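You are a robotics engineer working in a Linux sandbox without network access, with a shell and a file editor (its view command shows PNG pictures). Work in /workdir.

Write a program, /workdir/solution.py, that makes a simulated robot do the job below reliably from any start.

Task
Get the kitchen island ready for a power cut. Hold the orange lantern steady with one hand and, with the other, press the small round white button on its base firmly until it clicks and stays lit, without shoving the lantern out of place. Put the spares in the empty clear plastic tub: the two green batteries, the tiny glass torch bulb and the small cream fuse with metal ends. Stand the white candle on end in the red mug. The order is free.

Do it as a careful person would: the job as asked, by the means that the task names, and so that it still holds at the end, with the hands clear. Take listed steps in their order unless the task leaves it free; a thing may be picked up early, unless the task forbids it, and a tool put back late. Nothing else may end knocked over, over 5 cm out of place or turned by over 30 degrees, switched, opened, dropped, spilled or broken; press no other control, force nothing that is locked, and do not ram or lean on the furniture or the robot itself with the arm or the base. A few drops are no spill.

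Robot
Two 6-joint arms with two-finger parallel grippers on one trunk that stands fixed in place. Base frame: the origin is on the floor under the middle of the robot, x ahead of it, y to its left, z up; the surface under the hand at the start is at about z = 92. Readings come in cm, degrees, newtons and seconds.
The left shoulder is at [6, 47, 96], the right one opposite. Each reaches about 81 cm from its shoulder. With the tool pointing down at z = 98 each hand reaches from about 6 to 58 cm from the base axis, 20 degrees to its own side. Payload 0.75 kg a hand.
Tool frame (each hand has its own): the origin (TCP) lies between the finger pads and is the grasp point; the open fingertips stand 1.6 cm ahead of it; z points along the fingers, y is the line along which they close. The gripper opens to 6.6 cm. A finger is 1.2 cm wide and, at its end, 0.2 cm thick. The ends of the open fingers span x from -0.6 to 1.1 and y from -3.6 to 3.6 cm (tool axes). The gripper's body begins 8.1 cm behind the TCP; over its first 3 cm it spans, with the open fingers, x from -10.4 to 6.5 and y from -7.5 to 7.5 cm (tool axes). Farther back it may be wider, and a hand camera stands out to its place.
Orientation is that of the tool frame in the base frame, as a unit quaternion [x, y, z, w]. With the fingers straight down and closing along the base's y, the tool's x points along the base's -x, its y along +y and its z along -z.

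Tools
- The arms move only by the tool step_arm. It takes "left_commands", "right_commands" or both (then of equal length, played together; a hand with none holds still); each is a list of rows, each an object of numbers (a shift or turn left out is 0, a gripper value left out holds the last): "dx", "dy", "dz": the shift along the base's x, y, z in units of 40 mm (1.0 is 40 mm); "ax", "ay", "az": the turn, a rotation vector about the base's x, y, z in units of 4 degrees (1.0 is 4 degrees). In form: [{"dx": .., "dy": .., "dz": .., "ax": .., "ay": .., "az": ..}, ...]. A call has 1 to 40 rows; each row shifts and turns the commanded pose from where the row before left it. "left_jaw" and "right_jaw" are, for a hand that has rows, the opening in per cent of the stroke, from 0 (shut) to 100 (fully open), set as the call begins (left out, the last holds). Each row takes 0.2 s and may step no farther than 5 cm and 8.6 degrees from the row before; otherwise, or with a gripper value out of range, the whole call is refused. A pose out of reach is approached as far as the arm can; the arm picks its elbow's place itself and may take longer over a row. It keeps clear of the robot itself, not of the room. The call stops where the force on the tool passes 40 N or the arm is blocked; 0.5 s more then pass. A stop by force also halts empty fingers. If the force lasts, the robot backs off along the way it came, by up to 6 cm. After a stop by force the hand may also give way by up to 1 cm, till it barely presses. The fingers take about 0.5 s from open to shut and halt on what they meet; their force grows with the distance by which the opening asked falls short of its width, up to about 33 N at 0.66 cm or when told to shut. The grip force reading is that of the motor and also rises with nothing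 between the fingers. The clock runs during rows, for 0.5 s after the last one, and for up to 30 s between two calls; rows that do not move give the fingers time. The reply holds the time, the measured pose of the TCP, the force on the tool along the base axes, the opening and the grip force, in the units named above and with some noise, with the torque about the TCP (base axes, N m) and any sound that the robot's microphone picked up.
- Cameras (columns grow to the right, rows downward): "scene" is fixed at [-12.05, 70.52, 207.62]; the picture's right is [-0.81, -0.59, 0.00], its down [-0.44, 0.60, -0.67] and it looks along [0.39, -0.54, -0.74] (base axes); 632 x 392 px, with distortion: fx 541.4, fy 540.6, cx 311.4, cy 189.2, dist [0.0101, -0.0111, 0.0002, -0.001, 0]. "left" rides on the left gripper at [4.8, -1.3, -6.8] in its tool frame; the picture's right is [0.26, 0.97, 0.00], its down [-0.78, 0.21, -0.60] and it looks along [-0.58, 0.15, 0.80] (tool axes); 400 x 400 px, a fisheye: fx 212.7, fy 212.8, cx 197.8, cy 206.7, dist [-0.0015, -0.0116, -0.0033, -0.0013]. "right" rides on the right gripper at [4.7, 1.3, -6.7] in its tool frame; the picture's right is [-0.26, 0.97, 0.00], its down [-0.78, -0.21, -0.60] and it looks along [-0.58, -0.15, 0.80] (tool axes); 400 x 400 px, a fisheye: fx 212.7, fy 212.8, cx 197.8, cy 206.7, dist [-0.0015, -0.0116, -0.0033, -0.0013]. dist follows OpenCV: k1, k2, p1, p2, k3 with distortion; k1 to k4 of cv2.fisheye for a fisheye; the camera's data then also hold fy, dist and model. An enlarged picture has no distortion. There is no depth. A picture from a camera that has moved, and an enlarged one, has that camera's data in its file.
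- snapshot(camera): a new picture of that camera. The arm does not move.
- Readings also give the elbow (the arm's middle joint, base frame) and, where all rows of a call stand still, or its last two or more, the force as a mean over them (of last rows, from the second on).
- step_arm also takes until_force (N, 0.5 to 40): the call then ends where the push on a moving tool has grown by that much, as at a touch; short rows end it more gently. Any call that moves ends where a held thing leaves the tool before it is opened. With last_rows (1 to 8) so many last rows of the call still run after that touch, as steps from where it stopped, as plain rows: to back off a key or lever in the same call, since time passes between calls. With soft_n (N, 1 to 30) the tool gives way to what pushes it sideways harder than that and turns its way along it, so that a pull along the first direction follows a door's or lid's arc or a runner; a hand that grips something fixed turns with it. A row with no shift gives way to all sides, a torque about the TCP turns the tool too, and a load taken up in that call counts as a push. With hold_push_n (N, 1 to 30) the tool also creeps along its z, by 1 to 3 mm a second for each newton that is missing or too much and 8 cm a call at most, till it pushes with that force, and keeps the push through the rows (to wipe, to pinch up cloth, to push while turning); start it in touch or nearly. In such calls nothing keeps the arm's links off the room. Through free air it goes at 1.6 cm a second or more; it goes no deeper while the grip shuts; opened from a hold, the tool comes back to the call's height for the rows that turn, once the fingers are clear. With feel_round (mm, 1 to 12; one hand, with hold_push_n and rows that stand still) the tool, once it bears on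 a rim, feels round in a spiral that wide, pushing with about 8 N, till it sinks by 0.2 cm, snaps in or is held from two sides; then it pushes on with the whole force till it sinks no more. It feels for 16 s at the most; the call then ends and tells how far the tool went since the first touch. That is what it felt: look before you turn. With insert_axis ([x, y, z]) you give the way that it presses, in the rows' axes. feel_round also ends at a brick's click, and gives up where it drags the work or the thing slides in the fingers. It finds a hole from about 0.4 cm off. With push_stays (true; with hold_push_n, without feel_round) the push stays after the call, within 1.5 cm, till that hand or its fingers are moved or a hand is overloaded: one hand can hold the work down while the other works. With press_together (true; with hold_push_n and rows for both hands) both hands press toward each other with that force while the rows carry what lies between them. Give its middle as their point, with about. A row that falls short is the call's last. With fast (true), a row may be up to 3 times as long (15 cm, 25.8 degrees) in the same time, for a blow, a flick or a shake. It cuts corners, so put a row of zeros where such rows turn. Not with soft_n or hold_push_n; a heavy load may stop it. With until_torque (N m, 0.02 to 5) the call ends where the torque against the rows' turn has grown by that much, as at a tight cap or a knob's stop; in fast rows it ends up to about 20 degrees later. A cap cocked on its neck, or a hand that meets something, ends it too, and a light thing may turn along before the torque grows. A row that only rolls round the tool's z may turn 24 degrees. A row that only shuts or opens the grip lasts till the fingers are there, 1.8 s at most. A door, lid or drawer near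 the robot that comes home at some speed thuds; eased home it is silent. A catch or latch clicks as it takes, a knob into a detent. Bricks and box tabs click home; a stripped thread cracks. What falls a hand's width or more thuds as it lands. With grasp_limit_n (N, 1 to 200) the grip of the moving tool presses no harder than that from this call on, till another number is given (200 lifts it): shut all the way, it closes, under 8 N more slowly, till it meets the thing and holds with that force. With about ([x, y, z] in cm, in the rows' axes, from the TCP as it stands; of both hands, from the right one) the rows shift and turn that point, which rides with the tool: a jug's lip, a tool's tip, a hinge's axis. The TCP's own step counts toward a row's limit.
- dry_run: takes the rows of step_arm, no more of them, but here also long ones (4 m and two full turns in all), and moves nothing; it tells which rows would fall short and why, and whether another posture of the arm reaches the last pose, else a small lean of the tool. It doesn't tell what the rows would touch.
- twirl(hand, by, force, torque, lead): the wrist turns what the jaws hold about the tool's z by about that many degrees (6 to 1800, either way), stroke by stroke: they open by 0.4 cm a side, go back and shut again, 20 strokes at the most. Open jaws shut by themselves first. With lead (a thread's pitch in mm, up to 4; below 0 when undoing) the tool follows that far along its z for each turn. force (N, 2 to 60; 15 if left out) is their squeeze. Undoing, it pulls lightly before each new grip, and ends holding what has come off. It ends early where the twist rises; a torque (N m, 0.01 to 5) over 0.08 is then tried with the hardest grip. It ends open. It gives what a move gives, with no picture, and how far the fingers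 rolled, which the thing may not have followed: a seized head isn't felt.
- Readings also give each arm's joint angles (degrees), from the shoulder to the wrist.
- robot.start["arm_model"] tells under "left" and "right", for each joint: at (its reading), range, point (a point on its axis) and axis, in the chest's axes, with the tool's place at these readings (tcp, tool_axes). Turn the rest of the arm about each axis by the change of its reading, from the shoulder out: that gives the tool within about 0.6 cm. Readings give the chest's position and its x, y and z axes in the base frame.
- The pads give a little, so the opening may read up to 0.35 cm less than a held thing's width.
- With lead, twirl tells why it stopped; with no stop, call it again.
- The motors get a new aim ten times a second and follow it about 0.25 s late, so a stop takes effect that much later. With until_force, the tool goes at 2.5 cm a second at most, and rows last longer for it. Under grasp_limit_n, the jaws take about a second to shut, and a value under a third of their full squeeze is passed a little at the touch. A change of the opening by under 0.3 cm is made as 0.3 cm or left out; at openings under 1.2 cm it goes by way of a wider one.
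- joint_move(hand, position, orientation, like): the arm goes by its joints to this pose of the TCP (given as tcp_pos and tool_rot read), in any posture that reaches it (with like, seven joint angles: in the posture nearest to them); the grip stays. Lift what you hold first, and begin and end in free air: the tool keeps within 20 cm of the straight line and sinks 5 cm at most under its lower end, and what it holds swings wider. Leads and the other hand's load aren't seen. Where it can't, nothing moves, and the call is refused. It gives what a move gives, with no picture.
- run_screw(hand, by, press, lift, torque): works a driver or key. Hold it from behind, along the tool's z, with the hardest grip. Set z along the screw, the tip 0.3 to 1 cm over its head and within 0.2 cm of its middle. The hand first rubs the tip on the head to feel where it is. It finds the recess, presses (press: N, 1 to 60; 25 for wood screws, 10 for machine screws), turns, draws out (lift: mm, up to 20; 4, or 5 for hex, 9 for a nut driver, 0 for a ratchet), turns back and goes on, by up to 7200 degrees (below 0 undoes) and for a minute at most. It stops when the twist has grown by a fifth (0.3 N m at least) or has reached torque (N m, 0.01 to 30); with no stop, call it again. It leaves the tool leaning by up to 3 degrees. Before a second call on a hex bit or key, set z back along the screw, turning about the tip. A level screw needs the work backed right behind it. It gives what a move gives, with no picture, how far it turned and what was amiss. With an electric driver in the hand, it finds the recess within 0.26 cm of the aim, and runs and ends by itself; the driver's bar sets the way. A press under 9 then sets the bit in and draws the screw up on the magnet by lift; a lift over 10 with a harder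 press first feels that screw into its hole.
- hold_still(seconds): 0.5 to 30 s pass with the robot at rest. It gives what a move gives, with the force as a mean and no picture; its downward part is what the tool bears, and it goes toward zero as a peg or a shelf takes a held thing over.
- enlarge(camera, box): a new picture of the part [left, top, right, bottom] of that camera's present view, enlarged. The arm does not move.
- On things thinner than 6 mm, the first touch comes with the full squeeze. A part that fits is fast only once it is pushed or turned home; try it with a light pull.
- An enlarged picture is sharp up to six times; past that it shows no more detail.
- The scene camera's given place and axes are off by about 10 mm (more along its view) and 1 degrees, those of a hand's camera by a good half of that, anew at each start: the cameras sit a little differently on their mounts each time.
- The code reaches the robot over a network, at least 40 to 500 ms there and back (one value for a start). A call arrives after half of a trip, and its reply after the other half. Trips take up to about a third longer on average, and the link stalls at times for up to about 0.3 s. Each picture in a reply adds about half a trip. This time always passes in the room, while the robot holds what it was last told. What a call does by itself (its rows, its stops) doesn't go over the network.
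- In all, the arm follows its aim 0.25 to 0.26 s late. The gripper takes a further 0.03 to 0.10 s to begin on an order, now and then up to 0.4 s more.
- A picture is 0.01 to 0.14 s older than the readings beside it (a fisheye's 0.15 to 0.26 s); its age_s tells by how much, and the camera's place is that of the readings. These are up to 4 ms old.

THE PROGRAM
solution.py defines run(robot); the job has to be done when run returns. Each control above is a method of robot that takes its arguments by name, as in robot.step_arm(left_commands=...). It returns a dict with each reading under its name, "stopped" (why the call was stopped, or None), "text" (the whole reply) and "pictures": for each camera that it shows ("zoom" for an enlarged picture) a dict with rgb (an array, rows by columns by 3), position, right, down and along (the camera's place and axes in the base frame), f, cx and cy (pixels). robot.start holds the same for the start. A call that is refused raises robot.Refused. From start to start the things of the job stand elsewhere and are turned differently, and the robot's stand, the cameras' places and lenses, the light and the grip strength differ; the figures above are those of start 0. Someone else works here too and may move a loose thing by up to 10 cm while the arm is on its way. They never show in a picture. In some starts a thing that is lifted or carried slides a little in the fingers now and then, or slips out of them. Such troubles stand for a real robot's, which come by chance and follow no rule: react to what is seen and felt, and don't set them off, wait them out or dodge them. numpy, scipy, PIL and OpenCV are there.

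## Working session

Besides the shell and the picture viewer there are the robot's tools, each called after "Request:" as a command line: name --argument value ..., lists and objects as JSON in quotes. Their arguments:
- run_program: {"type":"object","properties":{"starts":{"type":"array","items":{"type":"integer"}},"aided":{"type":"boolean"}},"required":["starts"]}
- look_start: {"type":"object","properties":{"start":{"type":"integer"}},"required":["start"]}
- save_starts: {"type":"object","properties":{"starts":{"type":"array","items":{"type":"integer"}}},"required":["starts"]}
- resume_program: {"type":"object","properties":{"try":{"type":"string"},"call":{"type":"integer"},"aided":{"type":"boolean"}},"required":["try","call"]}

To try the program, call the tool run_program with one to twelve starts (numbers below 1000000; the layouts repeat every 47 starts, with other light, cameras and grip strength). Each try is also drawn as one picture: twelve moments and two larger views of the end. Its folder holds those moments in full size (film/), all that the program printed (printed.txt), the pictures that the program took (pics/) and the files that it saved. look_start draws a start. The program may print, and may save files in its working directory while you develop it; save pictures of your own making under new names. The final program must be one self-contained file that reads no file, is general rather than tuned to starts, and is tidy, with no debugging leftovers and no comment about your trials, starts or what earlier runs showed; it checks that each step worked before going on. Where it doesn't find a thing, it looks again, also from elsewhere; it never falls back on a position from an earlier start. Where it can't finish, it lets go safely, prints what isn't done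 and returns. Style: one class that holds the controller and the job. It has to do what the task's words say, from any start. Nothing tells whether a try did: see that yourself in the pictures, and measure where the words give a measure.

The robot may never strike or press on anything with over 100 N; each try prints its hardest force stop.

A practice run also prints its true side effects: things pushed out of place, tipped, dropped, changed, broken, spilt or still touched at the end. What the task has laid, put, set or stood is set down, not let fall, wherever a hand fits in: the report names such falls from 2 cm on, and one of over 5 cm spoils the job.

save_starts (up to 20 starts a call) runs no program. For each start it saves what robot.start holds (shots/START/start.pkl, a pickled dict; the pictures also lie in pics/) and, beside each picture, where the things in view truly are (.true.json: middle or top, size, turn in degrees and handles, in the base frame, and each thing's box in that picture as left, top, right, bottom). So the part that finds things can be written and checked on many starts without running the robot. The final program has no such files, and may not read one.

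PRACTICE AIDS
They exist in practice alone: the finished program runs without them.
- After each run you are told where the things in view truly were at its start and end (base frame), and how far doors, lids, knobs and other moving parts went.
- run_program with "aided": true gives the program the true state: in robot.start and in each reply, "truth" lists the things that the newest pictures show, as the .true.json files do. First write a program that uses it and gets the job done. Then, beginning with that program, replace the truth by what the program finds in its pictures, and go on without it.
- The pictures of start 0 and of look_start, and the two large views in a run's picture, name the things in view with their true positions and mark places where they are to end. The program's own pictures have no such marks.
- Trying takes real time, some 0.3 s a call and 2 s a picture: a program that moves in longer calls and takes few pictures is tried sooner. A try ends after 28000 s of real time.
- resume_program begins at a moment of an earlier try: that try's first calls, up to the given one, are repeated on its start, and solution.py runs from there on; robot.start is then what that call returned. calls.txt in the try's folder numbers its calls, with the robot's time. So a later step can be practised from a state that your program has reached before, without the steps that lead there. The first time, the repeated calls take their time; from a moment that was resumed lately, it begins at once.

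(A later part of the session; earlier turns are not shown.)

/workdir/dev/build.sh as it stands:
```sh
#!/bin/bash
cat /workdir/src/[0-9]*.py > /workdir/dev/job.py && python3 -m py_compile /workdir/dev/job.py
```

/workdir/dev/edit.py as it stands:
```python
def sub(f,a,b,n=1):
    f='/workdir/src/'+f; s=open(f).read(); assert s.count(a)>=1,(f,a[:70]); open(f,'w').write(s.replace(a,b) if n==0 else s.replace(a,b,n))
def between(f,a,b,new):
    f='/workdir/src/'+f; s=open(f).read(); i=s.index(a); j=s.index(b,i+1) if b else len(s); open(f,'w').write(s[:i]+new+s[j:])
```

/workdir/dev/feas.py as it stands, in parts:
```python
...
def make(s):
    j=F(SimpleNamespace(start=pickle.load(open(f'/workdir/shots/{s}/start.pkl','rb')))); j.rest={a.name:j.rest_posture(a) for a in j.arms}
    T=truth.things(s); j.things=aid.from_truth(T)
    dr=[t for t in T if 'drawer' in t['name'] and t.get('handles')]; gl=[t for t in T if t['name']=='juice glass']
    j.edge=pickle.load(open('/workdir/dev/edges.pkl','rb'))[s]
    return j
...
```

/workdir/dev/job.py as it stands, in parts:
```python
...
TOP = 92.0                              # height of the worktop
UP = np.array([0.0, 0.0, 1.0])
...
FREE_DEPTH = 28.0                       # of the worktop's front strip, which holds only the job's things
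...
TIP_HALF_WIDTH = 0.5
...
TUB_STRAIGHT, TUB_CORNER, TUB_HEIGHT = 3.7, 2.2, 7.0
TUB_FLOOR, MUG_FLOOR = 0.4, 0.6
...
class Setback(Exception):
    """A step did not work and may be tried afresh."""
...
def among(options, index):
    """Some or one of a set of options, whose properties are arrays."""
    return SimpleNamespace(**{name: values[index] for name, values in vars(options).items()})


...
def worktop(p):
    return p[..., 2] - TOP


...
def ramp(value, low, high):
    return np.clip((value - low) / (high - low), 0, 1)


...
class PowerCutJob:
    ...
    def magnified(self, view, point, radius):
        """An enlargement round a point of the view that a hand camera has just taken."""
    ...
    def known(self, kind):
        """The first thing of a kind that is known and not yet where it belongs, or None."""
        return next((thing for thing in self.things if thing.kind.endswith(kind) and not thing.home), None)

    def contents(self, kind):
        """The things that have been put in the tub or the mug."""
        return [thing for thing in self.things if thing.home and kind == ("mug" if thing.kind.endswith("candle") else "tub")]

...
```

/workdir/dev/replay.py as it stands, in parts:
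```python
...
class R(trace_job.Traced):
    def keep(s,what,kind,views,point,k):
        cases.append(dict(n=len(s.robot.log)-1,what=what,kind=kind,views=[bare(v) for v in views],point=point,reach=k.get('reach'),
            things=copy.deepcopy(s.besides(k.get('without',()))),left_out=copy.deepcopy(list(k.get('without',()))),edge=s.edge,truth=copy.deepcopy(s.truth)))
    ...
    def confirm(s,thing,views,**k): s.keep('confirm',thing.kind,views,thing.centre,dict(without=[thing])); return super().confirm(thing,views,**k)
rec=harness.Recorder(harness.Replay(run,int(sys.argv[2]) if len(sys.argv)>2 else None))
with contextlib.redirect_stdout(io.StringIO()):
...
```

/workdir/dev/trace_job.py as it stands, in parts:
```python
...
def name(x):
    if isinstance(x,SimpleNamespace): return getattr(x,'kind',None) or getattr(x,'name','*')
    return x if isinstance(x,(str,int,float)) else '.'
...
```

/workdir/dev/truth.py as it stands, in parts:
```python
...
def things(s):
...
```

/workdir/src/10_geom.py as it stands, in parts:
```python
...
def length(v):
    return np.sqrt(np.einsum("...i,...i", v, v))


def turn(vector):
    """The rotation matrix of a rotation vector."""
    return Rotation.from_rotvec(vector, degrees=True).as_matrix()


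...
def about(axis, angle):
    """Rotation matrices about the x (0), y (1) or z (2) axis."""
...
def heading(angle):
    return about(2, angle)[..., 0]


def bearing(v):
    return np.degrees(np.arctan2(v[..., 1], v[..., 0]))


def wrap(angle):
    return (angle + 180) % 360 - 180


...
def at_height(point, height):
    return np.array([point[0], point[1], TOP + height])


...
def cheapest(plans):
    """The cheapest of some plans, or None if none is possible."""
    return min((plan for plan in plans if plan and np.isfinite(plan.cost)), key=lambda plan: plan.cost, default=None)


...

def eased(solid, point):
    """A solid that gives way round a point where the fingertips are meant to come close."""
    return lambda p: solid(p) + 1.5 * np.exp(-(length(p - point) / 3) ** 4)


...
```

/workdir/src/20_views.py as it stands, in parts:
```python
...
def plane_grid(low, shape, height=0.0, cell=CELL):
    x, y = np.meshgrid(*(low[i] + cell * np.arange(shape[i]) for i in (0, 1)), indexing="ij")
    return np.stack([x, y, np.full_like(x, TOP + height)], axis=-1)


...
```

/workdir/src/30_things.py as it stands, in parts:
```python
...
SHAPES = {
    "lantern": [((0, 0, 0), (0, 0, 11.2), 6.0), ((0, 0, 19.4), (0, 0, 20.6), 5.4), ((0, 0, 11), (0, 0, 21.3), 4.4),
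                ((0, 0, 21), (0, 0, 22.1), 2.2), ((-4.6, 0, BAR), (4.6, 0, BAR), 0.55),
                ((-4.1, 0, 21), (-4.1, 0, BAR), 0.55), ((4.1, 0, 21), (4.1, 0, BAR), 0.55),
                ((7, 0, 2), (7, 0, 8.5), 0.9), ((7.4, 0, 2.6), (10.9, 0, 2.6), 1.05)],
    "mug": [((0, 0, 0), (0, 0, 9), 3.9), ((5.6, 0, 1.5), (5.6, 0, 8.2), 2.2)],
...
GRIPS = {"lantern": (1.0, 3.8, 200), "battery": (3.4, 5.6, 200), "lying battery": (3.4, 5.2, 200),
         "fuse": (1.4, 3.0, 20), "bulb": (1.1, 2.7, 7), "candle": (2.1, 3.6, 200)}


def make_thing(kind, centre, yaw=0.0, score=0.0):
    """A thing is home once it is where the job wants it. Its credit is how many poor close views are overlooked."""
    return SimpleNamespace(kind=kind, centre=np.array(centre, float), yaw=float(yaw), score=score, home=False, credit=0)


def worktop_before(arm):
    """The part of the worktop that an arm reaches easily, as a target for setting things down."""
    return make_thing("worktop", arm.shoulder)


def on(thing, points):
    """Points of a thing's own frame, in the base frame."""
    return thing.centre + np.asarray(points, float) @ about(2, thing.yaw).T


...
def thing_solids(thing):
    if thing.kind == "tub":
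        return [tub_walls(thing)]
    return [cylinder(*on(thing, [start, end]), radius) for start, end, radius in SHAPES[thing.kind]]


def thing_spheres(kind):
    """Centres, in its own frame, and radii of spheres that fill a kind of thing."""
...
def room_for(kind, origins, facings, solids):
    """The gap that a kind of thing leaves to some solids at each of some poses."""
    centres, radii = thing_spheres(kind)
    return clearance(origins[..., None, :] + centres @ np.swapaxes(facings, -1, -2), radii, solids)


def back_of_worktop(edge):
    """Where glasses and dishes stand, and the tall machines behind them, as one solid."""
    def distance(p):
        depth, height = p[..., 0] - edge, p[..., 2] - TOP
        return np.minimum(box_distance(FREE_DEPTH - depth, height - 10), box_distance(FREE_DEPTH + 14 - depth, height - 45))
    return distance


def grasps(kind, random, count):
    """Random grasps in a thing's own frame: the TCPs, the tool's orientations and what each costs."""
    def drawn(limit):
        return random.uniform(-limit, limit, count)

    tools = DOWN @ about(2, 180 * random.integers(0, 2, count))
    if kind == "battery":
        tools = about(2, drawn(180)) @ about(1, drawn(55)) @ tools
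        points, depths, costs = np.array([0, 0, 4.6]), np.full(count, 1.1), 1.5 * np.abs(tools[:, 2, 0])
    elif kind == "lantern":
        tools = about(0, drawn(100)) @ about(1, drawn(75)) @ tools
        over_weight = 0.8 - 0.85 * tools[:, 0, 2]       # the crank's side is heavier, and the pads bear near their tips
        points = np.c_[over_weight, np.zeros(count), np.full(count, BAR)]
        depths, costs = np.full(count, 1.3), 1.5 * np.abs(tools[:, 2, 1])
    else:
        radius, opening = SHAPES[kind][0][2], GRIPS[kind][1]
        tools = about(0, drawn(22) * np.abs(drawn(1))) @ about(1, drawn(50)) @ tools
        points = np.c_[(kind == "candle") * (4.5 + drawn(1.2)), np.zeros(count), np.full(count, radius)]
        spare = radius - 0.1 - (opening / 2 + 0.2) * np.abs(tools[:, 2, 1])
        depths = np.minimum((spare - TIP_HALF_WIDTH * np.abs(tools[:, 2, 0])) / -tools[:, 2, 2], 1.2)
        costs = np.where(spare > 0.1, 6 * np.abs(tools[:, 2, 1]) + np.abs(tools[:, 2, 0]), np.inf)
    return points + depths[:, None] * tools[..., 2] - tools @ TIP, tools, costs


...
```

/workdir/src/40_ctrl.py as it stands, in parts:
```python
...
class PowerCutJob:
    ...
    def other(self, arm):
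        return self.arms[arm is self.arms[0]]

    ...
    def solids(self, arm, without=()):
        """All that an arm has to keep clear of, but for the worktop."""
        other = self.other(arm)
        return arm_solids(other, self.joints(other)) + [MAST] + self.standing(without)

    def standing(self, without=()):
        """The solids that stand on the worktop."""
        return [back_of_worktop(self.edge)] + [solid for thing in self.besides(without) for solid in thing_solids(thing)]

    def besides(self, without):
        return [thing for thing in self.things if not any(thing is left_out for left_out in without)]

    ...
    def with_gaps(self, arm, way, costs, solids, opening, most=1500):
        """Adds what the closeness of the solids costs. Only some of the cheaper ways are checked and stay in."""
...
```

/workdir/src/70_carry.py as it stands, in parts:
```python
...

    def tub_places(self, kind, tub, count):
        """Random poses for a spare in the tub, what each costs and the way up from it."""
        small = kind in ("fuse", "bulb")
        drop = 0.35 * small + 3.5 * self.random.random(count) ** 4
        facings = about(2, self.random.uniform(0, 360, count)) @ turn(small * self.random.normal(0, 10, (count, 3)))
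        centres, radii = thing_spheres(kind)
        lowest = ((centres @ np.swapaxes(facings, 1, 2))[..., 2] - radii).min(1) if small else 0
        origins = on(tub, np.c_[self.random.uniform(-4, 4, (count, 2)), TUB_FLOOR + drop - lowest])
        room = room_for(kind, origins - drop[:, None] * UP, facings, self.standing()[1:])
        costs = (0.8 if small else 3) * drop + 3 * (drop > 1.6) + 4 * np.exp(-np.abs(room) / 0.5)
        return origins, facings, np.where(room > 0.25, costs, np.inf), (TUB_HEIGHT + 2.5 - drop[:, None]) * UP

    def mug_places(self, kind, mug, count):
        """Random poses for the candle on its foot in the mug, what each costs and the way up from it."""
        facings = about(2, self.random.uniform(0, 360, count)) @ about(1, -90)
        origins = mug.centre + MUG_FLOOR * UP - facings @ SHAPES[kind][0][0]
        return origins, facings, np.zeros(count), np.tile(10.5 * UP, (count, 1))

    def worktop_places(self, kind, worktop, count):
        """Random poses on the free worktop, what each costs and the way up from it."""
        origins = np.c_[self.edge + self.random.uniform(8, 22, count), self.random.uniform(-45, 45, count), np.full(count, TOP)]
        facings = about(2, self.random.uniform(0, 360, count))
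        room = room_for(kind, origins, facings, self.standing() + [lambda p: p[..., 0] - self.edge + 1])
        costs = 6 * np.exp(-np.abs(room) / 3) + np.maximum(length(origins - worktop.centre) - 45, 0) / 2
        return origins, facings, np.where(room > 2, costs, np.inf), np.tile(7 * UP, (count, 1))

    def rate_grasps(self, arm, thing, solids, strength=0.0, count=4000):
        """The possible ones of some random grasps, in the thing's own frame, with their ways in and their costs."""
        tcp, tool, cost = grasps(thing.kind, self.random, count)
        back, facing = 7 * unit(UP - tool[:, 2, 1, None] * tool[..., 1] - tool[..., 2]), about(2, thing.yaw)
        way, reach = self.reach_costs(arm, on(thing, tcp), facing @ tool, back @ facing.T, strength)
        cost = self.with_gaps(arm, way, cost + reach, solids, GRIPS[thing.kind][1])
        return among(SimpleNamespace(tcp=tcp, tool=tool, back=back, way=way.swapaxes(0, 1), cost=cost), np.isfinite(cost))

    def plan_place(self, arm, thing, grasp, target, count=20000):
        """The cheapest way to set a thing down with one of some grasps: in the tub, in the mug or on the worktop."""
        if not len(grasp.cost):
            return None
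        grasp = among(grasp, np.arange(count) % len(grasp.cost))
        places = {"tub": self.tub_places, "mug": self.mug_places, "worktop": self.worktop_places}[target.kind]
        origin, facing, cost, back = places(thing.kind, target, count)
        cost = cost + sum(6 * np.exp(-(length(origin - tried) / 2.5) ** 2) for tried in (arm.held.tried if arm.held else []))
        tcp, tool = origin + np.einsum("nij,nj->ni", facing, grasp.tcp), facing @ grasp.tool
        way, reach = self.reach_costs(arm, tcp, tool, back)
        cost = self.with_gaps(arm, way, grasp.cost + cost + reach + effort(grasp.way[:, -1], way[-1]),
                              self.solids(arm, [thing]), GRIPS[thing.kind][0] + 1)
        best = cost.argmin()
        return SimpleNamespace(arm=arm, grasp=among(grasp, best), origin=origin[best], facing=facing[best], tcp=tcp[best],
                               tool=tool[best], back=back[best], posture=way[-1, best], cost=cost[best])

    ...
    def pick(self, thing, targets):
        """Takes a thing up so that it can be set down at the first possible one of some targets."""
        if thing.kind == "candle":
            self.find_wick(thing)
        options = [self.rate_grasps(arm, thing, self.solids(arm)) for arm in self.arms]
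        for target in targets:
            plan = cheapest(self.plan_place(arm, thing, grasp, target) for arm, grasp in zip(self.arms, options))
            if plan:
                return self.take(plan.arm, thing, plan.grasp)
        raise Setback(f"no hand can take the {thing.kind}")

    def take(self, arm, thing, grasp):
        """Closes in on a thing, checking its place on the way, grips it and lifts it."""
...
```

```bash
cd /workdir; PYTHONPATH=dev python3 - <<'E'
from edit import sub, between
sub('30_things.py','''"fuse": (1.4, 3.0, 20), "bulb": (1.1, 2.7, 7)''','''"fuse": (1.4, 2.8, 20), "bulb": (1.1, 2.5, 7)''')
between('30_things.py','''        radius, opening = SHAPES[kind][0][2], GRIPS[kind][1]''','''    return points + depths''','''        radius, daring = SHAPES[kind][0][2], np.abs(drawn(1))
        askew = daring * drawn(32) * (kind in SMALL)        # the fingers turn a small thing square as they shut
        tools = about(2, askew) @ about(0, daring * drawn(36)) @ about(1, drawn(56)) @ tools
        points = np.c_[(kind == "candle") * (4.5 + drawn(1.2)), np.zeros(count), np.full(count, radius)]
        lean, roll = np.abs(tools[:, 2, :2]).T
        depths = np.minimum((radius - 0.1 - (radius + 0.3) * roll - TIP_HALF_WIDTH * lean) / -tools[:, 2, 2], 1.2)
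        costs = lean + 4 * roll + 30 * roll ** 2 + (askew / 9) ** 2
''')
sub('30_things.py','''        tools = about(2, drawn(180)) @ about(1, drawn(55)) @ tools
        points, depths, costs = np.array([0, 0, 4.6]), np.full(count, 1.1), 1.5 * np.abs(tools[:, 2, 0])
''','''        tools, heights = about(2, drawn(180)) @ about(1, drawn(55)) @ tools, 5.0 + drawn(0.4)
        points, depths = heights[:, None] * UP, np.full(count, 1.0)
        costs = 1.5 * np.abs(tools[:, 2, 0]) + 2 * (heights - 4.6) ** 2
''')
sub('30_things.py','''

def make_thing(''','''
SMALL = ("fuse", "bulb")


def make_thing(''')
sub('30_things.py','''def eased_dummy''','''''') if 0 else None
sub('10_geom.py','''def eased(solid, point):
    """A solid that gives way round a point where the fingertips are meant to come close."""
    return lambda p: solid(p) + 1.5 * np.exp(-(length(p - point) / 3) ** 4)''','''def eased(solid, point, radius=3.0):
    """A solid that gives way round a point where the fingertips are meant to come close."""
    return lambda p: solid(p) + radius / 2 * np.exp(-(length(p - point) / radius) ** 4)''')
between('40_ctrl.py','''        return [back_of_worktop(self.edge)] + [solid''','''    def besides''','''        back = back_of_worktop(self.edge)
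        for thing in self.things:
            if thing.kind != "lantern" and thing.centre[0] > self.edge + FREE_DEPTH - 5:
                back = eased(back, thing.centre + 4 * UP, 6)
        return [back] + [solid for thing in self.besides(without) for solid in thing_solids(thing)]

''')
between('70_carry.py','''    def tub_places''','''    def mug_places''','''    def tub_places(self, arm, kind, tub, count):
        """Random poses for a spare in the tub, what each costs and the way up from it.

        The batteries go along one side, the far end first, which leaves the hand room on the other.
        """
        small = kind in SMALL
        drop = 0.35 * small + 3.5 * self.random.random(count) ** 3
        facings = about(2, self.random.uniform(0, 360, count)) @ turn(small * self.random.normal(0, 10, (count, 3)))
        centres, radii = thing_spheres(kind)
        lowest = ((centres @ np.swapaxes(facings, 1, 2))[..., 2] - radii).min(1) if small else 0
        origins = on(tub, np.c_[self.random.uniform(-4, 4, (count, 2)), TUB_FLOOR + drop - lowest])
        room = room_for(kind, origins - drop[:, None] * UP, facings, self.standing()[1:])
        costs = (0.8 if small else 2) * drop + 3 * (drop > 1.6) + 4 * np.exp(-np.abs(room) / 0.5)
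        if not small:
            away = bearing(tub.centre - arm.shoulder)
            skew = wrap(4 * (tub.yaw - away)) / 4
            side, along = heading(away + skew + 90 * np.sign(skew)), heading(away + skew)
            costs += 8 - (origins - tub.centre) @ (1.5 * side + 0.7 * along * (not self.contents("tub")))
        return origins, facings, np.where(room > 0.25, costs, np.inf), (TUB_HEIGHT + 2.5 - drop[:, None]) * UP

''')
sub('70_carry.py','def mug_places(self, kind','def mug_places(self, arm, kind')
sub('70_carry.py','def worktop_places(self, kind','def worktop_places(self, arm, kind')
sub('70_carry.py','places(thing.kind, target, count)','places(arm, thing.kind, target, count)')
sub('70_carry.py','''cost = self.with_gaps(arm, way, cost + reach, solids, GRIPS[thing.kind][1])''','''cost = self.with_gaps(arm, way, cost + reach, solids, GRIPS[thing.kind][1], most=max(1500, count // 3))''')
E
bash dev/build.sh; cat > dev/feas2.py <<'E'
import sys; sys.path.insert(0,'/workdir/dev')
from feas import *
order=sys.argv[1].split(',')
for s in map(int,sys.argv[2:]):
    j=make(s); out=''
    if s==1: j.things.append(make_thing('bulb',[53.4,9.2,92],114))
    for k in order:
      for tries in range(3):
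        t=j.known(k); c=j.known('mug' if k=='candle' else 'tub')
        if t is None or c is None: out+=f' {k} ?'; break
        for n in (4000,40000):
            opts=[j.rate_grasps(a,t,j.solids(a),count=n) for a in j.arms]
            p=cheapest(j.plan_place(a,t,g,c) for a,g in zip(j.arms,opts))
            if p: break
        out+=f' | {k[:3]}'+('!' if n>4000 else '')
        if p:
            cs,r=thing_spheres(k); drop=p.origin[2]-TOP-TUB_FLOOR+(((cs@p.facing.T)[:,2]-r).min() if k in SMALL else 0)
            out+=f' {p.arm.name[0]}{p.cost:.0f} d{drop:.1f}'+(f' roll{abs(p.grasp.tool[2,1]):.2f}' if abs(p.grasp.tool[2,1])>0.15 else '')
            t.centre=at_height(p.origin,0); t.yaw=bearing(p.facing[:,0]); t.home=True; break
        near=worktop_before(min(j.arms,key=lambda a:length(a.shoulder-c.centre)))
        p=cheapest(j.plan_place(a,t,g,near) for a,g in zip(j.arms,opts))
        out+=f' STAGE {p.arm.name[0]}' if p else ' NONE'
        if p: t.centre=at_height(p.origin,0); t.yaw=bearing(p.facing[:,0])
        else: j.things=j.besides([t]); break
    print(s,out,flush=True)
E
O=battery,battery,fuse,bulb; (python3 dev/feas2.py $O $(seq 0 16) > /tmp/f1.txt & python3 dev/feas2.py $O $(seq 17 33) > /tmp/f2.txt; wait); cat /tmp/f1.txt /tmp/f2.txt
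```

```text
0  | bat l9 d0.0 | bat l13 d0.3 | fus l13 d3.7 | bul l13 d3.6
1  | bat l10 d0.0 | bat l13 d0.0 | fus l13 d2.8 | bul l20 d2.4 roll0.34
2  | bat l10 d0.0 | bat l17 d1.6 | fus l13 d3.6 | bul l12 d3.8
3  | bat l11 d0.5 | bat l13 d1.1 | fus l16 d3.5 | bul! STAGE l | bul! l20 d3.5
4  | bat l11 d0.5 | bat l15 d1.5 | fus l16 d3.3 | bul! l16 d3.4 roll0.15
5  | bat l9 d0.3 | bat l12 d0.1 | fus l12 d3.7 | bul l15 d3.6
6  | bat l18 d1.2 | bat l19 d2.9 | fus! STAGE l | fus! STAGE l | fus! STAGE l | bul! STAGE l | bul! STAGE l | bul! STAGE l
7  | bat l8 d0.0 | bat l13 d0.1 | fus l14 d3.4 | bul l17 d2.9 roll0.16
8  | bat l8 d0.1 | bat l14 d0.0 | fus l14 d3.6 roll0.16 | bul l18 d3.4 roll0.26
9  | bat l12 d0.0 | bat l14 d0.5 | fus l14 d3.6 | bul! STAGE l | bul! STAGE l | bul! STAGE l
10  | bat l11 d0.0 | bat l14 d1.5 | fus! STAGE l | fus l18 d2.9 roll0.24 | bul! l17 d3.7
11  | bat l10 d0.1 | bat l12 d0.1 | fus l12 d3.6 | bul l22 d2.9 roll0.31
12  | bat r17 d1.6 | bat l21 d0.5 | fus! STAGE r | fus! STAGE r | fus! STAGE r | bul! STAGE r | bul! STAGE r | bul! STAGE r
13  | bat l9 d0.1 | bat l12 d0.0 | fus l13 d3.8 | bul l13 d3.2
14  | bat l20 d1.8 | bat l22 d2.4 | fus r21 d3.7 roll0.33 | bul r11 d0.9
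15  | bat l13 d0.1 | bat l19 d1.5 | fus! STAGE l | fus! STAGE l | fus! STAGE l | bul! STAGE l | bul! STAGE l | bul! STAGE l
16  | bat l16 d0.0 | bat l17 d1.5 | fus! STAGE l | fus! STAGE l | fus! STAGE l | bul! STAGE l | bul! STAGE l | bul! STAGE l
17  | bat l15 d1.6 | bat r17 d1.4 | fus! STAGE l | fus! STAGE l | fus! STAGE l | bul! STAGE l | bul! STAGE l | bul! STAGE l
18  | bat l14 d0.6 | bat l20 d3.0 | fus! STAGE l | fus! STAGE l | fus l16 d3.8 | bul l16 d3.8
19  | bat l11 d0.0 | bat l15 d0.2 | fus! STAGE l | fus! STAGE l | fus! STAGE l | bul! STAGE l | bul! STAGE l | bul l16 d3.7
20  | bat l10 d0.0 | bat l14 d0.0 | fus! l16 d3.6 | bul! STAGE l | bul! STAGE l | bul! STAGE l
21  | bat l14 d0.2 | bat l14 d1.5 | fus l14 d3.7 | bul! STAGE l | bul! STAGE l | bul! STAGE l
22  | bat l10 d0.2 | bat l13 d0.7 | fus l15 d3.6 | bul l14 d3.4
23  | bat l13 d0.2 | bat l15 d1.5 | fus! l18 d3.7 | bul! STAGE l | bul! STAGE l | bul! STAGE l
24  | bat r11 d0.0 | bat l17 d1.4 | fus! STAGE l | fus! STAGE l | fus! STAGE l | bul! STAGE l | bul! STAGE l | bul! STAGE l
25  | bat l10 d0.0 | bat l13 d0.3 | fus l13 d3.7 | bul l26 d3.8 roll0.37
26  | bat r16 d0.4 | bat l21 d2.2 | fus! STAGE l | fus! STAGE r | fus! STAGE r | bul! STAGE r | bul! STAGE r | bul! STAGE r
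27  | bat l13 d0.2 | bat l16 d1.4 | fus! STAGE l | fus l15 d3.5 | bul! STAGE l | bul! STAGE l | bul! STAGE l
28  | bat l9 d0.1 | bat l13 d0.0 | fus l15 d3.3 | bul l13 d2.5
29  | bat l13 d0.4 | bat l19 d2.2 | fus! l18 d3.4 roll0.27 | bul! STAGE l | bul! STAGE l | bul! STAGE l
30  | bat l11 d0.1 | bat l12 d0.7 | fus! STAGE l | fus! STAGE l | fus! l17 d3.8 | bul l18 d3.6 roll0.27
31  | bat l12 d0.1 | bat l13 d1.2 | fus l13 d2.2 | bul! STAGE l | bul! l13 d3.1
32  | bat l10 d0.1 | bat l14 d0.3 | fus! STAGE l | fus! STAGE l | fus l14 d3.8 | bul! STAGE l | bul! STAGE l | bul! STAGE l
33  | bat l10 d0.0 | bat l13 d0.0 | fus l14 d3.7 | bul l14 d3.2
```

```bash
cd /workdir; for d in runs/01[5-9]*; do echo == $d; grep -E "plan .* -> tub [0-9]|lowered|shows_inside (fuse|bulb)|jaw .* (2.4|2.1) ->" $d/log.txt | cut -c1-130 | awk '/plan/{p=$0} /jaw/{print p; print} /shows_inside/{print}' | head -8; done
```

```text
== runs/015_start1
== runs/015_start14
== runs/015_start33
== runs/015_start4
== runs/016_start0
== runs/016_start4
== runs/017_start0
== runs/018_start14

  49    100s    jaw left 2.4 -> 2.38 F 0.0 tip [ 31.5  -10.29   0.46] z [ 0.38 -0.4  -0.84] q [-70.  36.  66.  16.  49. -23.]
  63    129s   plan right 1 grasps -> tub 4.8 at [48.36 -9.43  1.46] z [ 0.41 -0.07 -0.91]
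  74    144s    jaw right 2.4 -> 2.38 F 0.0 tip [ 48.16 -10.2    1.66] z [ 0.41 -0.08 -0.91] q [  49.   33.   66.  -22.   69. -105
  79    148s   shows_inside fuse True fisheye
  91    176s   plan right 1 grasps -> tub 7.5 at [47.98 -7.22  1.07] z [ 0.26  0.26 -0.93]
 101    190s    jaw right 2.1 -> 2.11 F 0.1 tip [47.55 -7.55  1.56] z [ 0.26  0.26 -0.93] q [ 43.  30.  70.   1.  59. 134.]
 106    194s   shows_inside fuse True fisheye
== runs/018_start4
  39     83s   plan left 1 grasps -> tub 6.7 at [52.58  7.98  1.6 ] z [ 0.34 -0.26 -0.9 ]
  49     97s    jaw left 2.4 -> 2.38 F 0.0 tip [52.4   8.48  2.04] z [ 0.33 -0.27 -0.9 ] q [-40.  33.  65.   1.  57. 139.]
  54    102s   shows_inside fuse True fisheye
  66    132s   plan left 1 grasps -> tub 7.6 at [53.29 10.12  1.97] z [ 0.53 -0.05 -0.85]
  76    146s    jaw left 2.1 -> 2.11 F 0.0 tip [52.79 10.29  2.14] z [ 0.53 -0.05 -0.85] q [-45.  32.  69.  24.  56. -54.]
  81    151s   shows_inside fuse True fisheye
  81    151s   shows_inside bulb False fisheye
  81    151s   shows_inside bulb True None
== runs/019_start1
  40     79s   plan left 1 grasps -> tub 5.0 at [57.36 18.16  1.92] z [ 0.29 -0.26 -0.92]
  50     92s    jaw left 2.4 -> 2.38 F 0.0 tip [56.69 18.01  1.83] z [ 0.29 -0.27 -0.92] q [ -28.   31.   69.   -6.   58. -150.]
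  57    103s   shows_inside fuse(57.1,17.7,0.0,122) True err(0.1,-0.1,0) z1.1 t17
 103    167s   shows_inside fuse(57.3,17.6,0.0,-58) True err(0.3,-0.1,-180) z1.1 t17
 136    217s   shows_inside fuse(57.3,17.6,0.0,-57) True err(0.3,-0.1,-179) z1.1 t17
== runs/019_start11
  41     76s   plan left 1 grasps -> tub 4.5 at [57.29 26.78  1.04] z [ 0.19 -0.14 -0.97]
  55     93s    jaw left 2.4 -> 2.38 F 0.0 tip [57.4  26.64  1.19] z [ 0.21 -0.13 -0.97] q [-20.  31.  68.  -3.  67. -10.]
  62    106s   shows_inside fuse(57.4,26.5,0.0,172) True err(-0.0,0.2,-178) z1.1 t6
  86    153s   plan left 1 grasps -> tub 9.8 at [59.19 28.77  2.14] z [ 0.37  0.17 -0.91]
  96    167s    jaw left 2.1 -> 2.12 F 0.0 tip [59.15 28.68  2.85] z [ 0.38  0.17 -0.91] q [-26.  31.  67.  20.  67.  -5.]
 103    183s   shows_inside bulb(56.7,29.6,0.0,-18) True err(-0.1,0.3,175) z0.9 t156
 103    183s   shows_inside fuse(57.4,26.5,0.0,172) True err(-0.0,0.2,-178) z1.1 t6
 132    229s   shows_inside fuse(57.5,26.9,0.0,172) True err(-0.0,0.1,-176) z1.1 t28
== runs/019_start14

  57    117s    jaw left 2.4 -> 2.38 F 0.0 tip [29.76 -9.37  0.48] z [-0.02 -0.53 -0.85] q [ -62.   34.   70.  -20.   50. -136.]
 215    489s   plan right 1 grasps -> tub 5.1 at [48.2  -9.44  1.41] z [ 0.24  0.11 -0.96]
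 225    502s    jaw right 2.1 -> 2.11 F 0.0 tip [47.87 -9.83  1.78] z [ 0.23  0.12 -0.97] q [ 43.  31.  66.  -4.  68. -55.]
 232    517s   shows_inside bulb(47.9,-9.9,0.0,-83) False err(-3.1,-0.8,-19) z1.0 t34
 259    565s   shows_inside bulb(51.1,-9.4,0.0,-73) True err(0.3,-0.3,-7) z1.0 t45
 289    617s   shows_inside bulb(51.1,-9.4,0.0,-72) True err(0.3,-0.3,-6) z1.0 t45
== runs/019_start6
```

```bash
cd /workdir; PYTHONPATH=dev python3 - <<'E'
from edit import sub, between
between('70_carry.py','''    def tub_places''','''    def mug_places''','''    def tub_places(self, kind, tub, count):
        """Random poses for a spare in the tub, what each costs and the way up from it.

        The small things go toward the walls and close together, and the first battery leaves room for the second.
        """
        small, solids, contents = kind in SMALL, self.standing()[1:], self.contents("tub")
        drop = 0.35 * small + 3.5 * self.random.random(count) ** 3
        facings = about(2, self.random.uniform(0, 360, count)) @ turn(small * self.random.normal(0, 10, (count, 3)))
        centres, radii = thing_spheres(kind)
        lowest = ((centres @ np.swapaxes(facings, 1, 2))[..., 2] - radii).min(1) if small else 0
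        origins = on(tub, np.c_[self.random.uniform(-4, 4, (count, 2)), TUB_FLOOR + drop - lowest])
        room = room_for(kind, origins - drop[:, None] * UP, facings, solids)
        costs = (1 if small else 2) * drop + 3 * (drop > 1.6) + 4 * np.exp(-np.abs(room) / 0.5)
        if not any(thing.kind.endswith("battery") for thing in contents):
            spots = on(tub, plane_grid([-3.2, -3.2], (9, 9), TUB_FLOOR - TOP, 0.8).reshape(-1, 3))
            spots = spots[room_for("battery", spots, np.eye(3), solids) > 0.3]
            apart = length(((origins[:, None] + centres @ np.swapaxes(facings, 1, 2))[:, :, None] - spots)[..., :2]).min(1)
            left = ramp(apart - radii[0] - GRIPS["battery"][0] / 2, 0.3, 1.3).sum(1)
            costs += K[0] * (1 - left / (len(spots) + 1)) if small else K[1] * np.exp(-left / 4)
        return origins, facings, np.where(room > 0.25, costs, np.inf), (TUB_HEIGHT + 2.5 - drop[:, None]) * UP

''')
sub('70_carry.py','def mug_places(self, arm, kind','def mug_places(self, kind')
sub('70_carry.py','def worktop_places(self, arm, kind','def worktop_places(self, kind')
sub('70_carry.py','places(arm, thing.kind, target, count)','places(thing.kind, target, count)')
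E
bash dev/build.sh; python3 - <<'E'
s=open('/workdir/dev/feas2.py').read()
s=s.replace("order=sys.argv[1].split(',')","import job; job.K=eval(sys.argv[1]); order='fuse bulb battery battery'.split(); rnd=np.random.default_rng(5)")
s=s.replace("t.home=True; break","""t.home=True
            if k in SMALL:
                for _ in range(50):
                    cc=t.centre+heading(rnd.uniform(0,360))*rnd.uniform(0,3 if k=='bulb' else 0.7); yy=t.yaw+rnd.normal(0,30 if k=='bulb' else 4)
                    if room_for(k,cc[None]+0.4*UP,about(2,[yy]),j.standing([t]))[0]>0: t.centre,t.yaw=cc,yy; break
            break""")
open('/workdir/dev/feas2.py','w').write(s)
E
O=15,12; time (python3 dev/feas2.py $O $(seq 0 16) > /tmp/f1.txt & python3 dev/feas2.py $O $(seq 17 33) > /tmp/f2.txt; wait); cat /tmp/f1.txt /tmp/f2.txt
```

```text
0  | fus l14 d0.4 | bul l12 d0.4 | bat l6 d0.0 | bat l5 d0.0
1  | fus l15 d0.4 | bul l20 d1.6 roll0.36 | bat l8 d0.0 | bat l7 d0.0
2  | fus l15 d0.4 | bul l16 d1.6 | bat l8 d0.8 | bat l6 d0.3
3  | fus l17 d0.7 | bul l17 d1.3 | bat l11 d0.0 | bat l9 d1.0
4  | fus l18 d1.3 | bul l16 d1.2 | bat l13 d0.5 | bat l14 d2.4
5  | fus l14 d0.4 | bul l15 d1.5 roll0.23 | bat l7 d0.2 | bat l5 d0.0
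6  | fus l22 d3.7 | bul! STAGE l | bul! l24 d3.7 | bat l17 d2.4 | bat l16 d2.4
7  | fus l14 d0.5 | bul l13 d1.1 roll0.26 | bat l5 d0.1 | bat l5 d0.3
8  | fus l14 d0.6 | bul l12 d1.3 | bat l8 d0.2 | bat l6 d0.0
9  | fus l24 d3.3 | bul l20 d3.3 | bat l14 d1.0 | bat l18 d2.8
10  | fus l23 d2.4 | bul l20 d3.2 roll0.33 | bat l10 d0.1 | bat l8 d0.1
11  | fus l15 d1.3 | bul l14 d1.4 | bat l13 d0.0 | bat l7 d0.0
12  | fus r21 d2.9 | bul r21 d3.4 | bat r12 d0.6 | bat l11 d1.1
13  | fus l15 d0.4 | bul l13 d1.1 | bat l8 d0.0 | bat l6 d0.1
14  | fus r22 d0.4 roll0.26 | bul r13 d1.5 | bat l18 d3.0 | bat l18 d2.2
15  | fus l25 d2.6 | bul! l27 d3.5 | bat l18 d2.3 | bat l12 d1.5
16  | fus l28 d1.3 roll0.40 | bul! l25 d3.1 | bat l17 d2.8 | bat l15 d2.2
17  | fus l25 d3.3 | bul l22 d3.6 roll0.22 | bat l17 d2.1 | bat r14 d2.6
18  | fus l18 d1.2 | bul l21 d2.6 | bat l13 d1.2 | bat l14 d1.7
19  | fus l21 d0.5 | bul l20 d0.8 | bat l14 d1.3 | bat l9 d1.3
20  | fus l16 d0.9 | bul l12 d0.8 | bat l8 d0.1 | bat l8 d0.5
21  | fus l21 d3.8 | bul l22 d1.1 roll0.25 | bat l15 d0.1 | bat l12 d1.5
22  | fus l16 d0.6 | bul l15 d1.5 | bat l6 d0.0 | bat l6 d0.0
23  | fus l21 d1.1 | bul l17 d1.3 | bat l15 d1.3 | bat l15 d2.8
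24  | fus r20 d0.5 | bul r19 d2.9 | bat l10 d1.3 | bat l10 d1.4
25  | fus l17 d1.4 | bul l19 d1.3 roll0.28 | bat l7 d0.0 | bat l6 d0.7
26  | fus! STAGE l | fus! r31 d3.4 roll0.23 | bul l38 d3.7 roll0.35 | bat l16 d3.2 | bat l15 d2.2
27  | fus l23 d3.3 | bul l21 d3.5 | bat l18 d3.1 | bat l15 d1.7
28  | fus l14 d0.6 | bul l14 d0.4 | bat l9 d0.4 | bat l5 d0.0
29  | fus l23 d3.5 | bul l24 d3.8 | bat l13 d0.5 | bat l15 d2.8
30  | fus l19 d0.6 | bul l17 d3.2 | bat l9 d0.0 | bat l7 d0.0
31  | fus l20 d0.4 | bul l20 d0.4 | bat l22 d1.4 | bat! STAGE l | bat! STAGE l | bat! STAGE l
32  | fus l19 d0.4 | bul l16 d1.1 | bat l10 d0.8 | bat l8 d1.0
33  | fus l16 d0.7 | bul l15 d1.1 | bat l9 d0.0 | bat l6 d0.1
real	1m35.227s
user	2m26.509s
sys	0m11.257s
```

```bash
cd /workdir; PYTHONPATH=dev python3 - <<'E'
from edit import sub, between
between('70_carry.py','''    def tub_places''','''    def rate_grasps''','''    def tub_places(self, kind, tub, facings):
        """Random poses for a spare in the tub, what each costs and the way up from it.

        The less room a pose leaves for batteries that are yet to come, the more it costs.
        """
        small, solids, count = kind in SMALL, self.standing()[1:], len(facings)
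        drop = 0.35 * small + 3.5 * self.random.random(count) ** 3
        facings = facings @ turn(small * self.random.normal(0, 10, (count, 3)))
        centres, radii = thing_spheres(kind)
        centres = centres @ np.swapaxes(facings, 1, 2)
        lowest = (centres[..., 2] - radii).min(1) if small else 0
        origins = on(tub, np.c_[self.random.uniform(-4, 4, (count, 2)), TUB_FLOOR + drop - lowest])
        room, below = (room_for(kind, origins - fall * UP, facings, solids) for fall in (0, drop[:, None]))
        costs = (1.3 if small else 2) * drop + 3 * (drop > 1.6) + 4 * np.exp(-np.maximum(below, -0.8) / 0.5)
        if not any(thing.kind.endswith("battery") for thing in self.contents("tub")):
            spots = on(tub, plane_grid([-3.2, -3.2], (9, 9), TUB_FLOOR - TOP, 0.8).reshape(-1, 3))
            spots = spots[room_for("battery", spots, np.eye(3), solids) > 0.3]
            apart = np.min([length((origins + centre)[:, None, :2] - spots[:, :2]) for centre in centres.swapaxes(0, 1)], axis=0)
            left = ramp(apart - radii[0] - GRIPS["battery"][0] / 2, 0.3, 1.3).sum(1)
            costs += 15 * (1 - left / (len(spots) + 1)) if small else 12 * np.exp(-left / 4)
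        return origins, facings, np.where(room > 0.25, costs, np.inf), (TUB_HEIGHT + 2.5 - drop[:, None]) * UP

    def mug_places(self, kind, mug, facings):
        """Poses for the candle on its foot in the mug, what each costs and the way up from it."""
        facings = facings @ about(1, -90)
        origins = mug.centre + MUG_FLOOR * UP - facings @ SHAPES[kind][0][0]
        return origins, facings, np.zeros(len(facings)), np.tile(10.5 * UP, (len(facings), 1))

    def worktop_places(self, kind, worktop, facings):
        """Random poses on the free worktop, what each costs and the way up from it."""
        origins = self.random.uniform([self.edge + 8, -45, TOP], [self.edge + 22, 45, TOP], (len(facings), 3))
        room = room_for(kind, origins, facings, self.standing() + [lambda p: p[..., 0] - self.edge + 1])
        costs = 6 * np.exp(-np.abs(room) / 3) + np.maximum(length(origins - worktop.centre) - 45, 0) / 2
        return origins, facings, np.where(room > 2, costs, np.inf), np.tile(7 * UP, (len(facings), 1))

''')
between('70_carry.py','''    def plan_place''','''        cost = cost + sum(''','''    def plan_place(self, arm, thing, grasp, target, count=40000):
        """The cheapest way to set a thing down with one of some grasps: in the tub, in the mug or on the worktop."""
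        if not len(grasp.cost):
            return None
        grasp = among(grasp, np.arange(count) % len(grasp.cost))
        places = {"tub": self.tub_places, "mug": self.mug_places, "worktop": self.worktop_places}[target.kind]
        outstretched = bearing(target.centre - arm.shoulder) - bearing(grasp.tool[..., 2])
        facings = about(2, self.random.normal(outstretched, self.random.choice([25, 140], count)))
        origin, facing, cost, back = places(thing.kind, target, facings)
''')
sub('70_carry.py','''self.solids(arm, [thing]), GRIPS[thing.kind][0] + 1)''','''self.solids(arm, [thing]), GRIPS[thing.kind][0] + 1, most=count // 5)''')
between('70_carry.py','''        options = [self.rate_grasps(arm, thing, self.solids(arm)) for arm in self.arms]''','''        raise Setback(f"no hand can take''','''        for target in targets:
            for count in (4000, 40000):
                plan = cheapest(self.plan_place(arm, thing, self.rate_grasps(arm, thing, self.solids(arm), count=count), target)
                                for arm in self.arms)
                if plan:
                    return self.take(plan.arm, thing, plan.grasp)
''')
E
bash dev/build.sh; sed -i 's/import job; job.K=eval(sys.argv\[1\]); //; s/default_rng(5)/default_rng(int(sys.argv[1]))/' dev/feas2.py; sed -i "s/order='fuse bulb battery battery'/order='fuse bulb battery battery candle'/; s/if k in SMALL else 0)/if k!='battery' else 0)/" dev/feas2.py
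O=5; time (python3 dev/feas2.py $O $(seq 0 16) > /tmp/f1.txt & python3 dev/feas2.py $O $(seq 17 33) > /tmp/f2.txt; wait); cat /tmp/f1.txt /tmp/f2.txt
```

```text
0  | fus l14 d0.4 | bul l12 d0.7 | bat l6 d0.0 | bat l6 d0.2 | can r3 d-0.2
1  | fus l15 d0.9 | bul l20 d1.2 roll0.37 | bat l8 d0.0 | bat l5 d0.1 | can r5 d-0.2
2  | fus l16 d1.5 | bul l14 d0.8 | bat l8 d0.0 | bat l10 d0.7 | can r3 d-0.2
3  | fus l15 d1.4 | bul l14 d0.9 | bat l7 d0.0 | bat l5 d0.1 | can r3 d-0.2
4  | fus l17 d1.2 | bul l14 d1.1 | bat l12 d1.2 | bat l11 d1.2 | can r3 d-0.2
5  | fus l14 d0.4 | bul l13 d0.4 | bat l6 d0.0 | bat l5 d0.0 | can r3 d-0.2
6  | fus l25 d3.6 | bul l25 d3.8 roll0.18 | bat l15 d1.5 | bat l17 d3.0 | can r4 d-0.2
7  | fus l15 d0.4 | bul l13 d0.7 | bat l7 d0.0 | bat l5 d0.0 | can r5 d-0.2
8  | fus l14 d0.4 | bul l11 d0.4 | bat l5 d0.0 | bat l5 d0.0 | can r4 d-0.2
9  | fus l20 d1.0 | bul l18 d1.5 | bat l12 d0.3 | bat l11 d1.4 | can r4 d-0.2
10  | fus l23 d3.0 | bul l21 d3.4 roll0.15 | bat l9 d0.1 | bat l9 d0.6 | can r8 d-0.2 roll0.30
11  | fus l14 d0.4 | bul l14 d0.4 | bat l6 d0.0 | bat l4 d0.0 | can r8 d-0.2 roll0.18
12  | fus r23 d3.6 | bul r21 d3.2 | bat l10 d0.3 | bat l10 d1.5 | can r4 d-0.2
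13  | fus l15 d0.4 | bul l13 d0.4 | bat l10 d0.0 | bat l10 d0.3 | can r5 d-0.2
14  | fus r20 d1.2 roll0.25 | bul r16 d1.4 roll0.37 | bat l16 d2.6 | bat l20 d3.1 | can r3 d-0.2
15  | fus l25 d3.7 | bul l27 d3.6 | bat l10 d0.1 | bat l10 d0.9 | can r3 d-0.2
16  | fus l27 d1.5 roll0.34 | bul l19 d3.7 | bat l14 d1.1 | bat l11 d0.8 | can r4 d-0.2
17  | fus l23 d3.2 | bul l22 d3.5 | bat l12 d0.0 | bat l13 d1.5 | can r4 d-0.2
18  | fus l21 d3.7 | bul l17 d1.0 | bat l13 d1.6 | bat l11 d1.4 | can r3 d-0.2
19  | fus l20 d0.8 | bul l18 d3.7 | bat l10 d0.3 | bat l9 d1.5 | can r4 d-0.2
20  | fus l16 d1.1 | bul l14 d1.1 | bat l7 d0.1 | bat l7 d0.1 | can r3 d-0.2
21  | fus l19 d0.7 | bul l21 d3.6 roll0.23 | bat l10 d1.3 | bat l10 d1.2 | can r4 d-0.2
22  | fus l15 d0.4 | bul l14 d1.0 | bat l8 d0.1 | bat l9 d0.3 | can r8 d-0.2 roll0.26
23  | fus l19 d1.1 | bul l16 d1.4 | bat l9 d0.0 | bat l11 d0.8 | can r4 d-0.2
24  | fus r21 d1.3 | bul l17 d2.9 | bat r9 d0.0 | bat l12 d1.3 | can r3 d-0.2
25  | fus l16 d1.4 | bul l19 d1.3 roll0.36 | bat l8 d0.0 | bat l8 d0.3 | can r3 d-0.2
26  | fus l41 d3.6 roll0.40 | bul l43 d3.7 roll0.28 | bat l13 d1.4 | bat l16 d1.7 | can r4 d-0.2
27  | fus l23 d2.4 | bul l16 d1.0 | bat l11 d1.4 | bat l13 d1.2 | can r4 d-0.2
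28  | fus l14 d0.4 | bul l12 d1.1 | bat l7 d0.1 | bat l7 d0.1 | can r4 d-0.2
29  | fus l24 d3.0 | bul l17 d3.1 | bat l12 d1.6 | bat l9 d0.1 | can r4 d-0.2
30  | fus l17 d1.4 | bul l14 d1.5 | bat l8 d0.0 | bat l7 d0.2 | can r4 d-0.2
31  | fus l18 d0.9 roll0.16 | bul l16 d1.1 | bat l15 d1.1 | bat l9 d0.8 | can r5 d-0.2
32  | fus l16 d0.4 | bul l17 d0.8 roll0.16 | bat l10 d0.5 | bat l8 d0.3 | can r4 d-0.2
33  | fus l15 d1.4 | bul l12 d0.4 | bat l7 d0.1 | bat l7 d0.1 | can r3 d-0.2
real	3m7.603s
user	5m28.210s
sys	0m12.522s
```

```bash
cd /workdir; grep -hE "confirm candle|wick|SETBACK.*(candle|way)" runs/017_start0/log.txt runs/018_start4/log.txt runs/019_start1/log.txt runs/019_start11/log.txt runs/019_start14/log.txt | cut -c1-150; ls runs/*/cases.pkl
```

```text
 142    258s   find_wick candle
 144    263s    confirm candle(33.2,-20.4,0.0,-113) -> candle(33.1,-20.4,0.0,-114) 0.73 reg err(-0.5,-0.1,-1) z1.0 t0
      wick 0.449
 147    268s    confirm candle(33.1,-20.4,0.0,-114) -> candle(33.1,-20.4,0.0,-113) 0.76 reg err(-0.5,-0.1,-0) z1.0 t0
      wick 0.101
 151    275s    confirm candle(33.1,-20.4,0.0,-113) -> candle(33.2,-20.3,0.0,-114) 0.81 reg err(-0.4,-0.0,-1) z1.0 t0
 153    277s    confirm candle(33.2,-20.3,0.0,-114) -> candle(33.2,-20.3,0.0,-114) 0.71 reg err(-0.4,0.0,-1) z1.0 t0
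 138    220s   find_wick candle
 140    225s    confirm candle(42.5,-0.6,0.0,-80) -> candle(42.5,-0.6,0.0,-80) 0.62 reg err(0.1,-0.2,0) z1.0 t0
 140    225s SETBACK the candle does not show where it was
 147    240s   find_wick candle
 149    245s    confirm candle(42.7,-0.4,0.0,-79) -> candle(42.4,0.3,0.0,-80) 0.63 reg err(-0.0,0.7,0) z1.0 t0
      wick 0.001
 153    254s    confirm candle(42.4,0.3,0.0,-80) -> candle(42.6,-0.5,0.0,-80) 0.75 reg err(0.2,-0.1,0) z1.0 t0
      wick 0.011
 158    269s    confirm candle(42.6,-0.5,0.0,100) -> candle(42.6,-0.5,0.0,101) 0.67 reg err(0.2,-0.1,-179) z1.0 t0
 160    271s    confirm candle(42.6,-0.5,0.0,101) -> candle(42.6,-0.6,0.0,101) 0.56 reg err(0.2,-0.2,-179) z1.0 t0
 178    300s SETBACK the candle has to be gripped anew
 181    306s   find_wick candle
 183    310s    confirm candle(47.2,-43.1,0.0,52) -> candle(47.2,-43.2,0.0,51) 0.90 reg err(0.4,-0.4,-180) z1.0 t0
      wick 0.006
 186    313s    confirm candle(47.2,-43.2,0.0,51) -> candle(47.2,-43.2,0.0,51) 0.83 reg err(0.4,-0.4,-180) z1.0 t0
      wick 0.158
 190    319s    confirm candle(47.2,-43.2,0.0,-129) -> candle(47.2,-43.2,0.0,-129) 0.71 reg err(0.4,-0.4,0) z1.0 t0
 192    321s    confirm candle(47.2,-43.2,0.0,-129) -> candle(47.2,-43.2,0.0,-129) 0.67 reg err(0.4,-0.4,0) z1.0 t0
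 163    282s   find_wick candle
 165    288s    confirm candle(40.0,-9.2,0.0,78) -> candle(40.0,-9.3,0.0,78) 0.71 reg err(-0.2,-0.0,-0) z1.0 t0
      wick 0.619
 168    290s    confirm candle(40.0,-9.3,0.0,78) -> candle(40.1,-9.3,0.0,78) 0.69 reg err(-0.1,0.0,-0) z1.0 t0
      wick 0.04
 172    299s    confirm candle(40.1,-9.3,0.0,78) -> candle(40.1,-9.3,0.0,78) 0.73 reg err(-0.1,0.0,-0) z1.0 t0
 174    301s    confirm candle(40.1,-9.3,0.0,78) -> candle(39.6,-11.5,0.0,78) 0.61 reg err(-0.6,-2.2,-0) z1.0 t0
 178    306s SETBACK something is in the right hand's way
 183    315s   find_wick candle
 185    320s    confirm candle(39.6,-11.5,0.0,78) -> candle(40.0,-9.3,0.0,78) 0.69 reg err(-0.2,0.0,-0) z1.0 t0
      wick 0.596
 188    323s    confirm candle(40.0,-9.3,0.0,78) -> candle(40.0,-9.3,0.0,78) 0.72 reg err(-0.2,0.0,0) z1.0 t0
      wick 0.035
 191    330s    confirm candle(40.0,-9.3,0.0,78) -> candle(40.0,-9.3,0.0,78) 0.73 reg err(-0.2,-0.0,-0) z1.0 t0
 193    332s    confirm candle(40.0,-9.3,0.0,78) -> candle(40.0,-9.3,0.0,78) 0.64 reg err(-0.2,-0.0,-0) z1.0 t0
 193    332s SETBACK the candle does not show where it was
 201    348s   find_wick candle
 203    352s    confirm candle(40.0,-9.0,0.0,-102) -> candle(40.0,-9.2,0.0,-102) 0.90 reg err(-0.2,0.1,180) z1.0 t0
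      wick 0.021
 206    357s    confirm candle(40.0,-9.2,0.0,-102) -> candle(40.0,-9.3,0.0,-102) 0.74 reg err(-0.2,0.0,180) z1.0 t0
      wick 0.476
 209    365s    confirm candle(40.0,-9.3,0.0,78) -> candle(40.0,-9.3,0.0,78) 0.72 reg err(-0.2,-0.0,0) z1.0 t0
 211    367s    confirm candle(40.0,-9.3,0.0,78) -> candle(39.8,-10.4,0.0,78) 0.60 reg err(-0.4,-1.1,0) z1.0 t0
 291    620s   find_wick candle
 293    624s    confirm candle(35.1,-44.7,0.0,60) -> candle(35.1,-44.6,0.0,61) 0.81 reg err(0.0,0.1,-179) z1.0 t0
      wick 0.03
 296    627s    confirm candle(35.1,-44.6,0.0,61) -> candle(35.1,-44.6,0.0,61) 0.85 reg err(0.0,0.1,-179) z1.0 t0
      wick 0.174
 300    634s    confirm candle(35.1,-44.6,0.0,-119) -> candle(35.2,-44.4,0.0,-120) 0.80 reg err(0.1,0.3,0) z1.0 t0
 303    638s    confirm candle(35.2,-44.4,0.0,-120) -> candle(35.2,-44.5,0.0,-119) 0.90 reg err(0.1,0.2,1) z1.0 t0
runs/018_start14/cases.pkl
runs/018_start4/cases.pkl
```

```bash
cd /workdir; python3 - <<'E'
s=open('dev/replay.py').read()
s=s.replace("rec=harness.Recorder","""    def magnified(s,view,point,radius):
        z=super().magnified(view,point,radius); s.keep('wick','candle',[view,z],point,{}); return z
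rec=harness.Recorder""")
open('dev/replay.py','w').write(s)
E
ls runs/*/job.py; (for r in 018_start4:156 019_start1:195 ; do python3 dev/replay.py runs/${r%:*} ${r#*:}; done &  for r in 019_start11:215 019_start14:305; do python3 dev/replay.py runs/${r%:*} ${r#*:}; done; wait) 2>&1 | tail
```

```text
runs/018_start14/job.py
runs/018_start4/job.py
runs/019_start1/job.py
runs/019_start11/job.py
runs/019_start14/job.py
runs/019_start6/job.py
end 29 cases
end 48 cases
end 32 cases
end 65 cases
```

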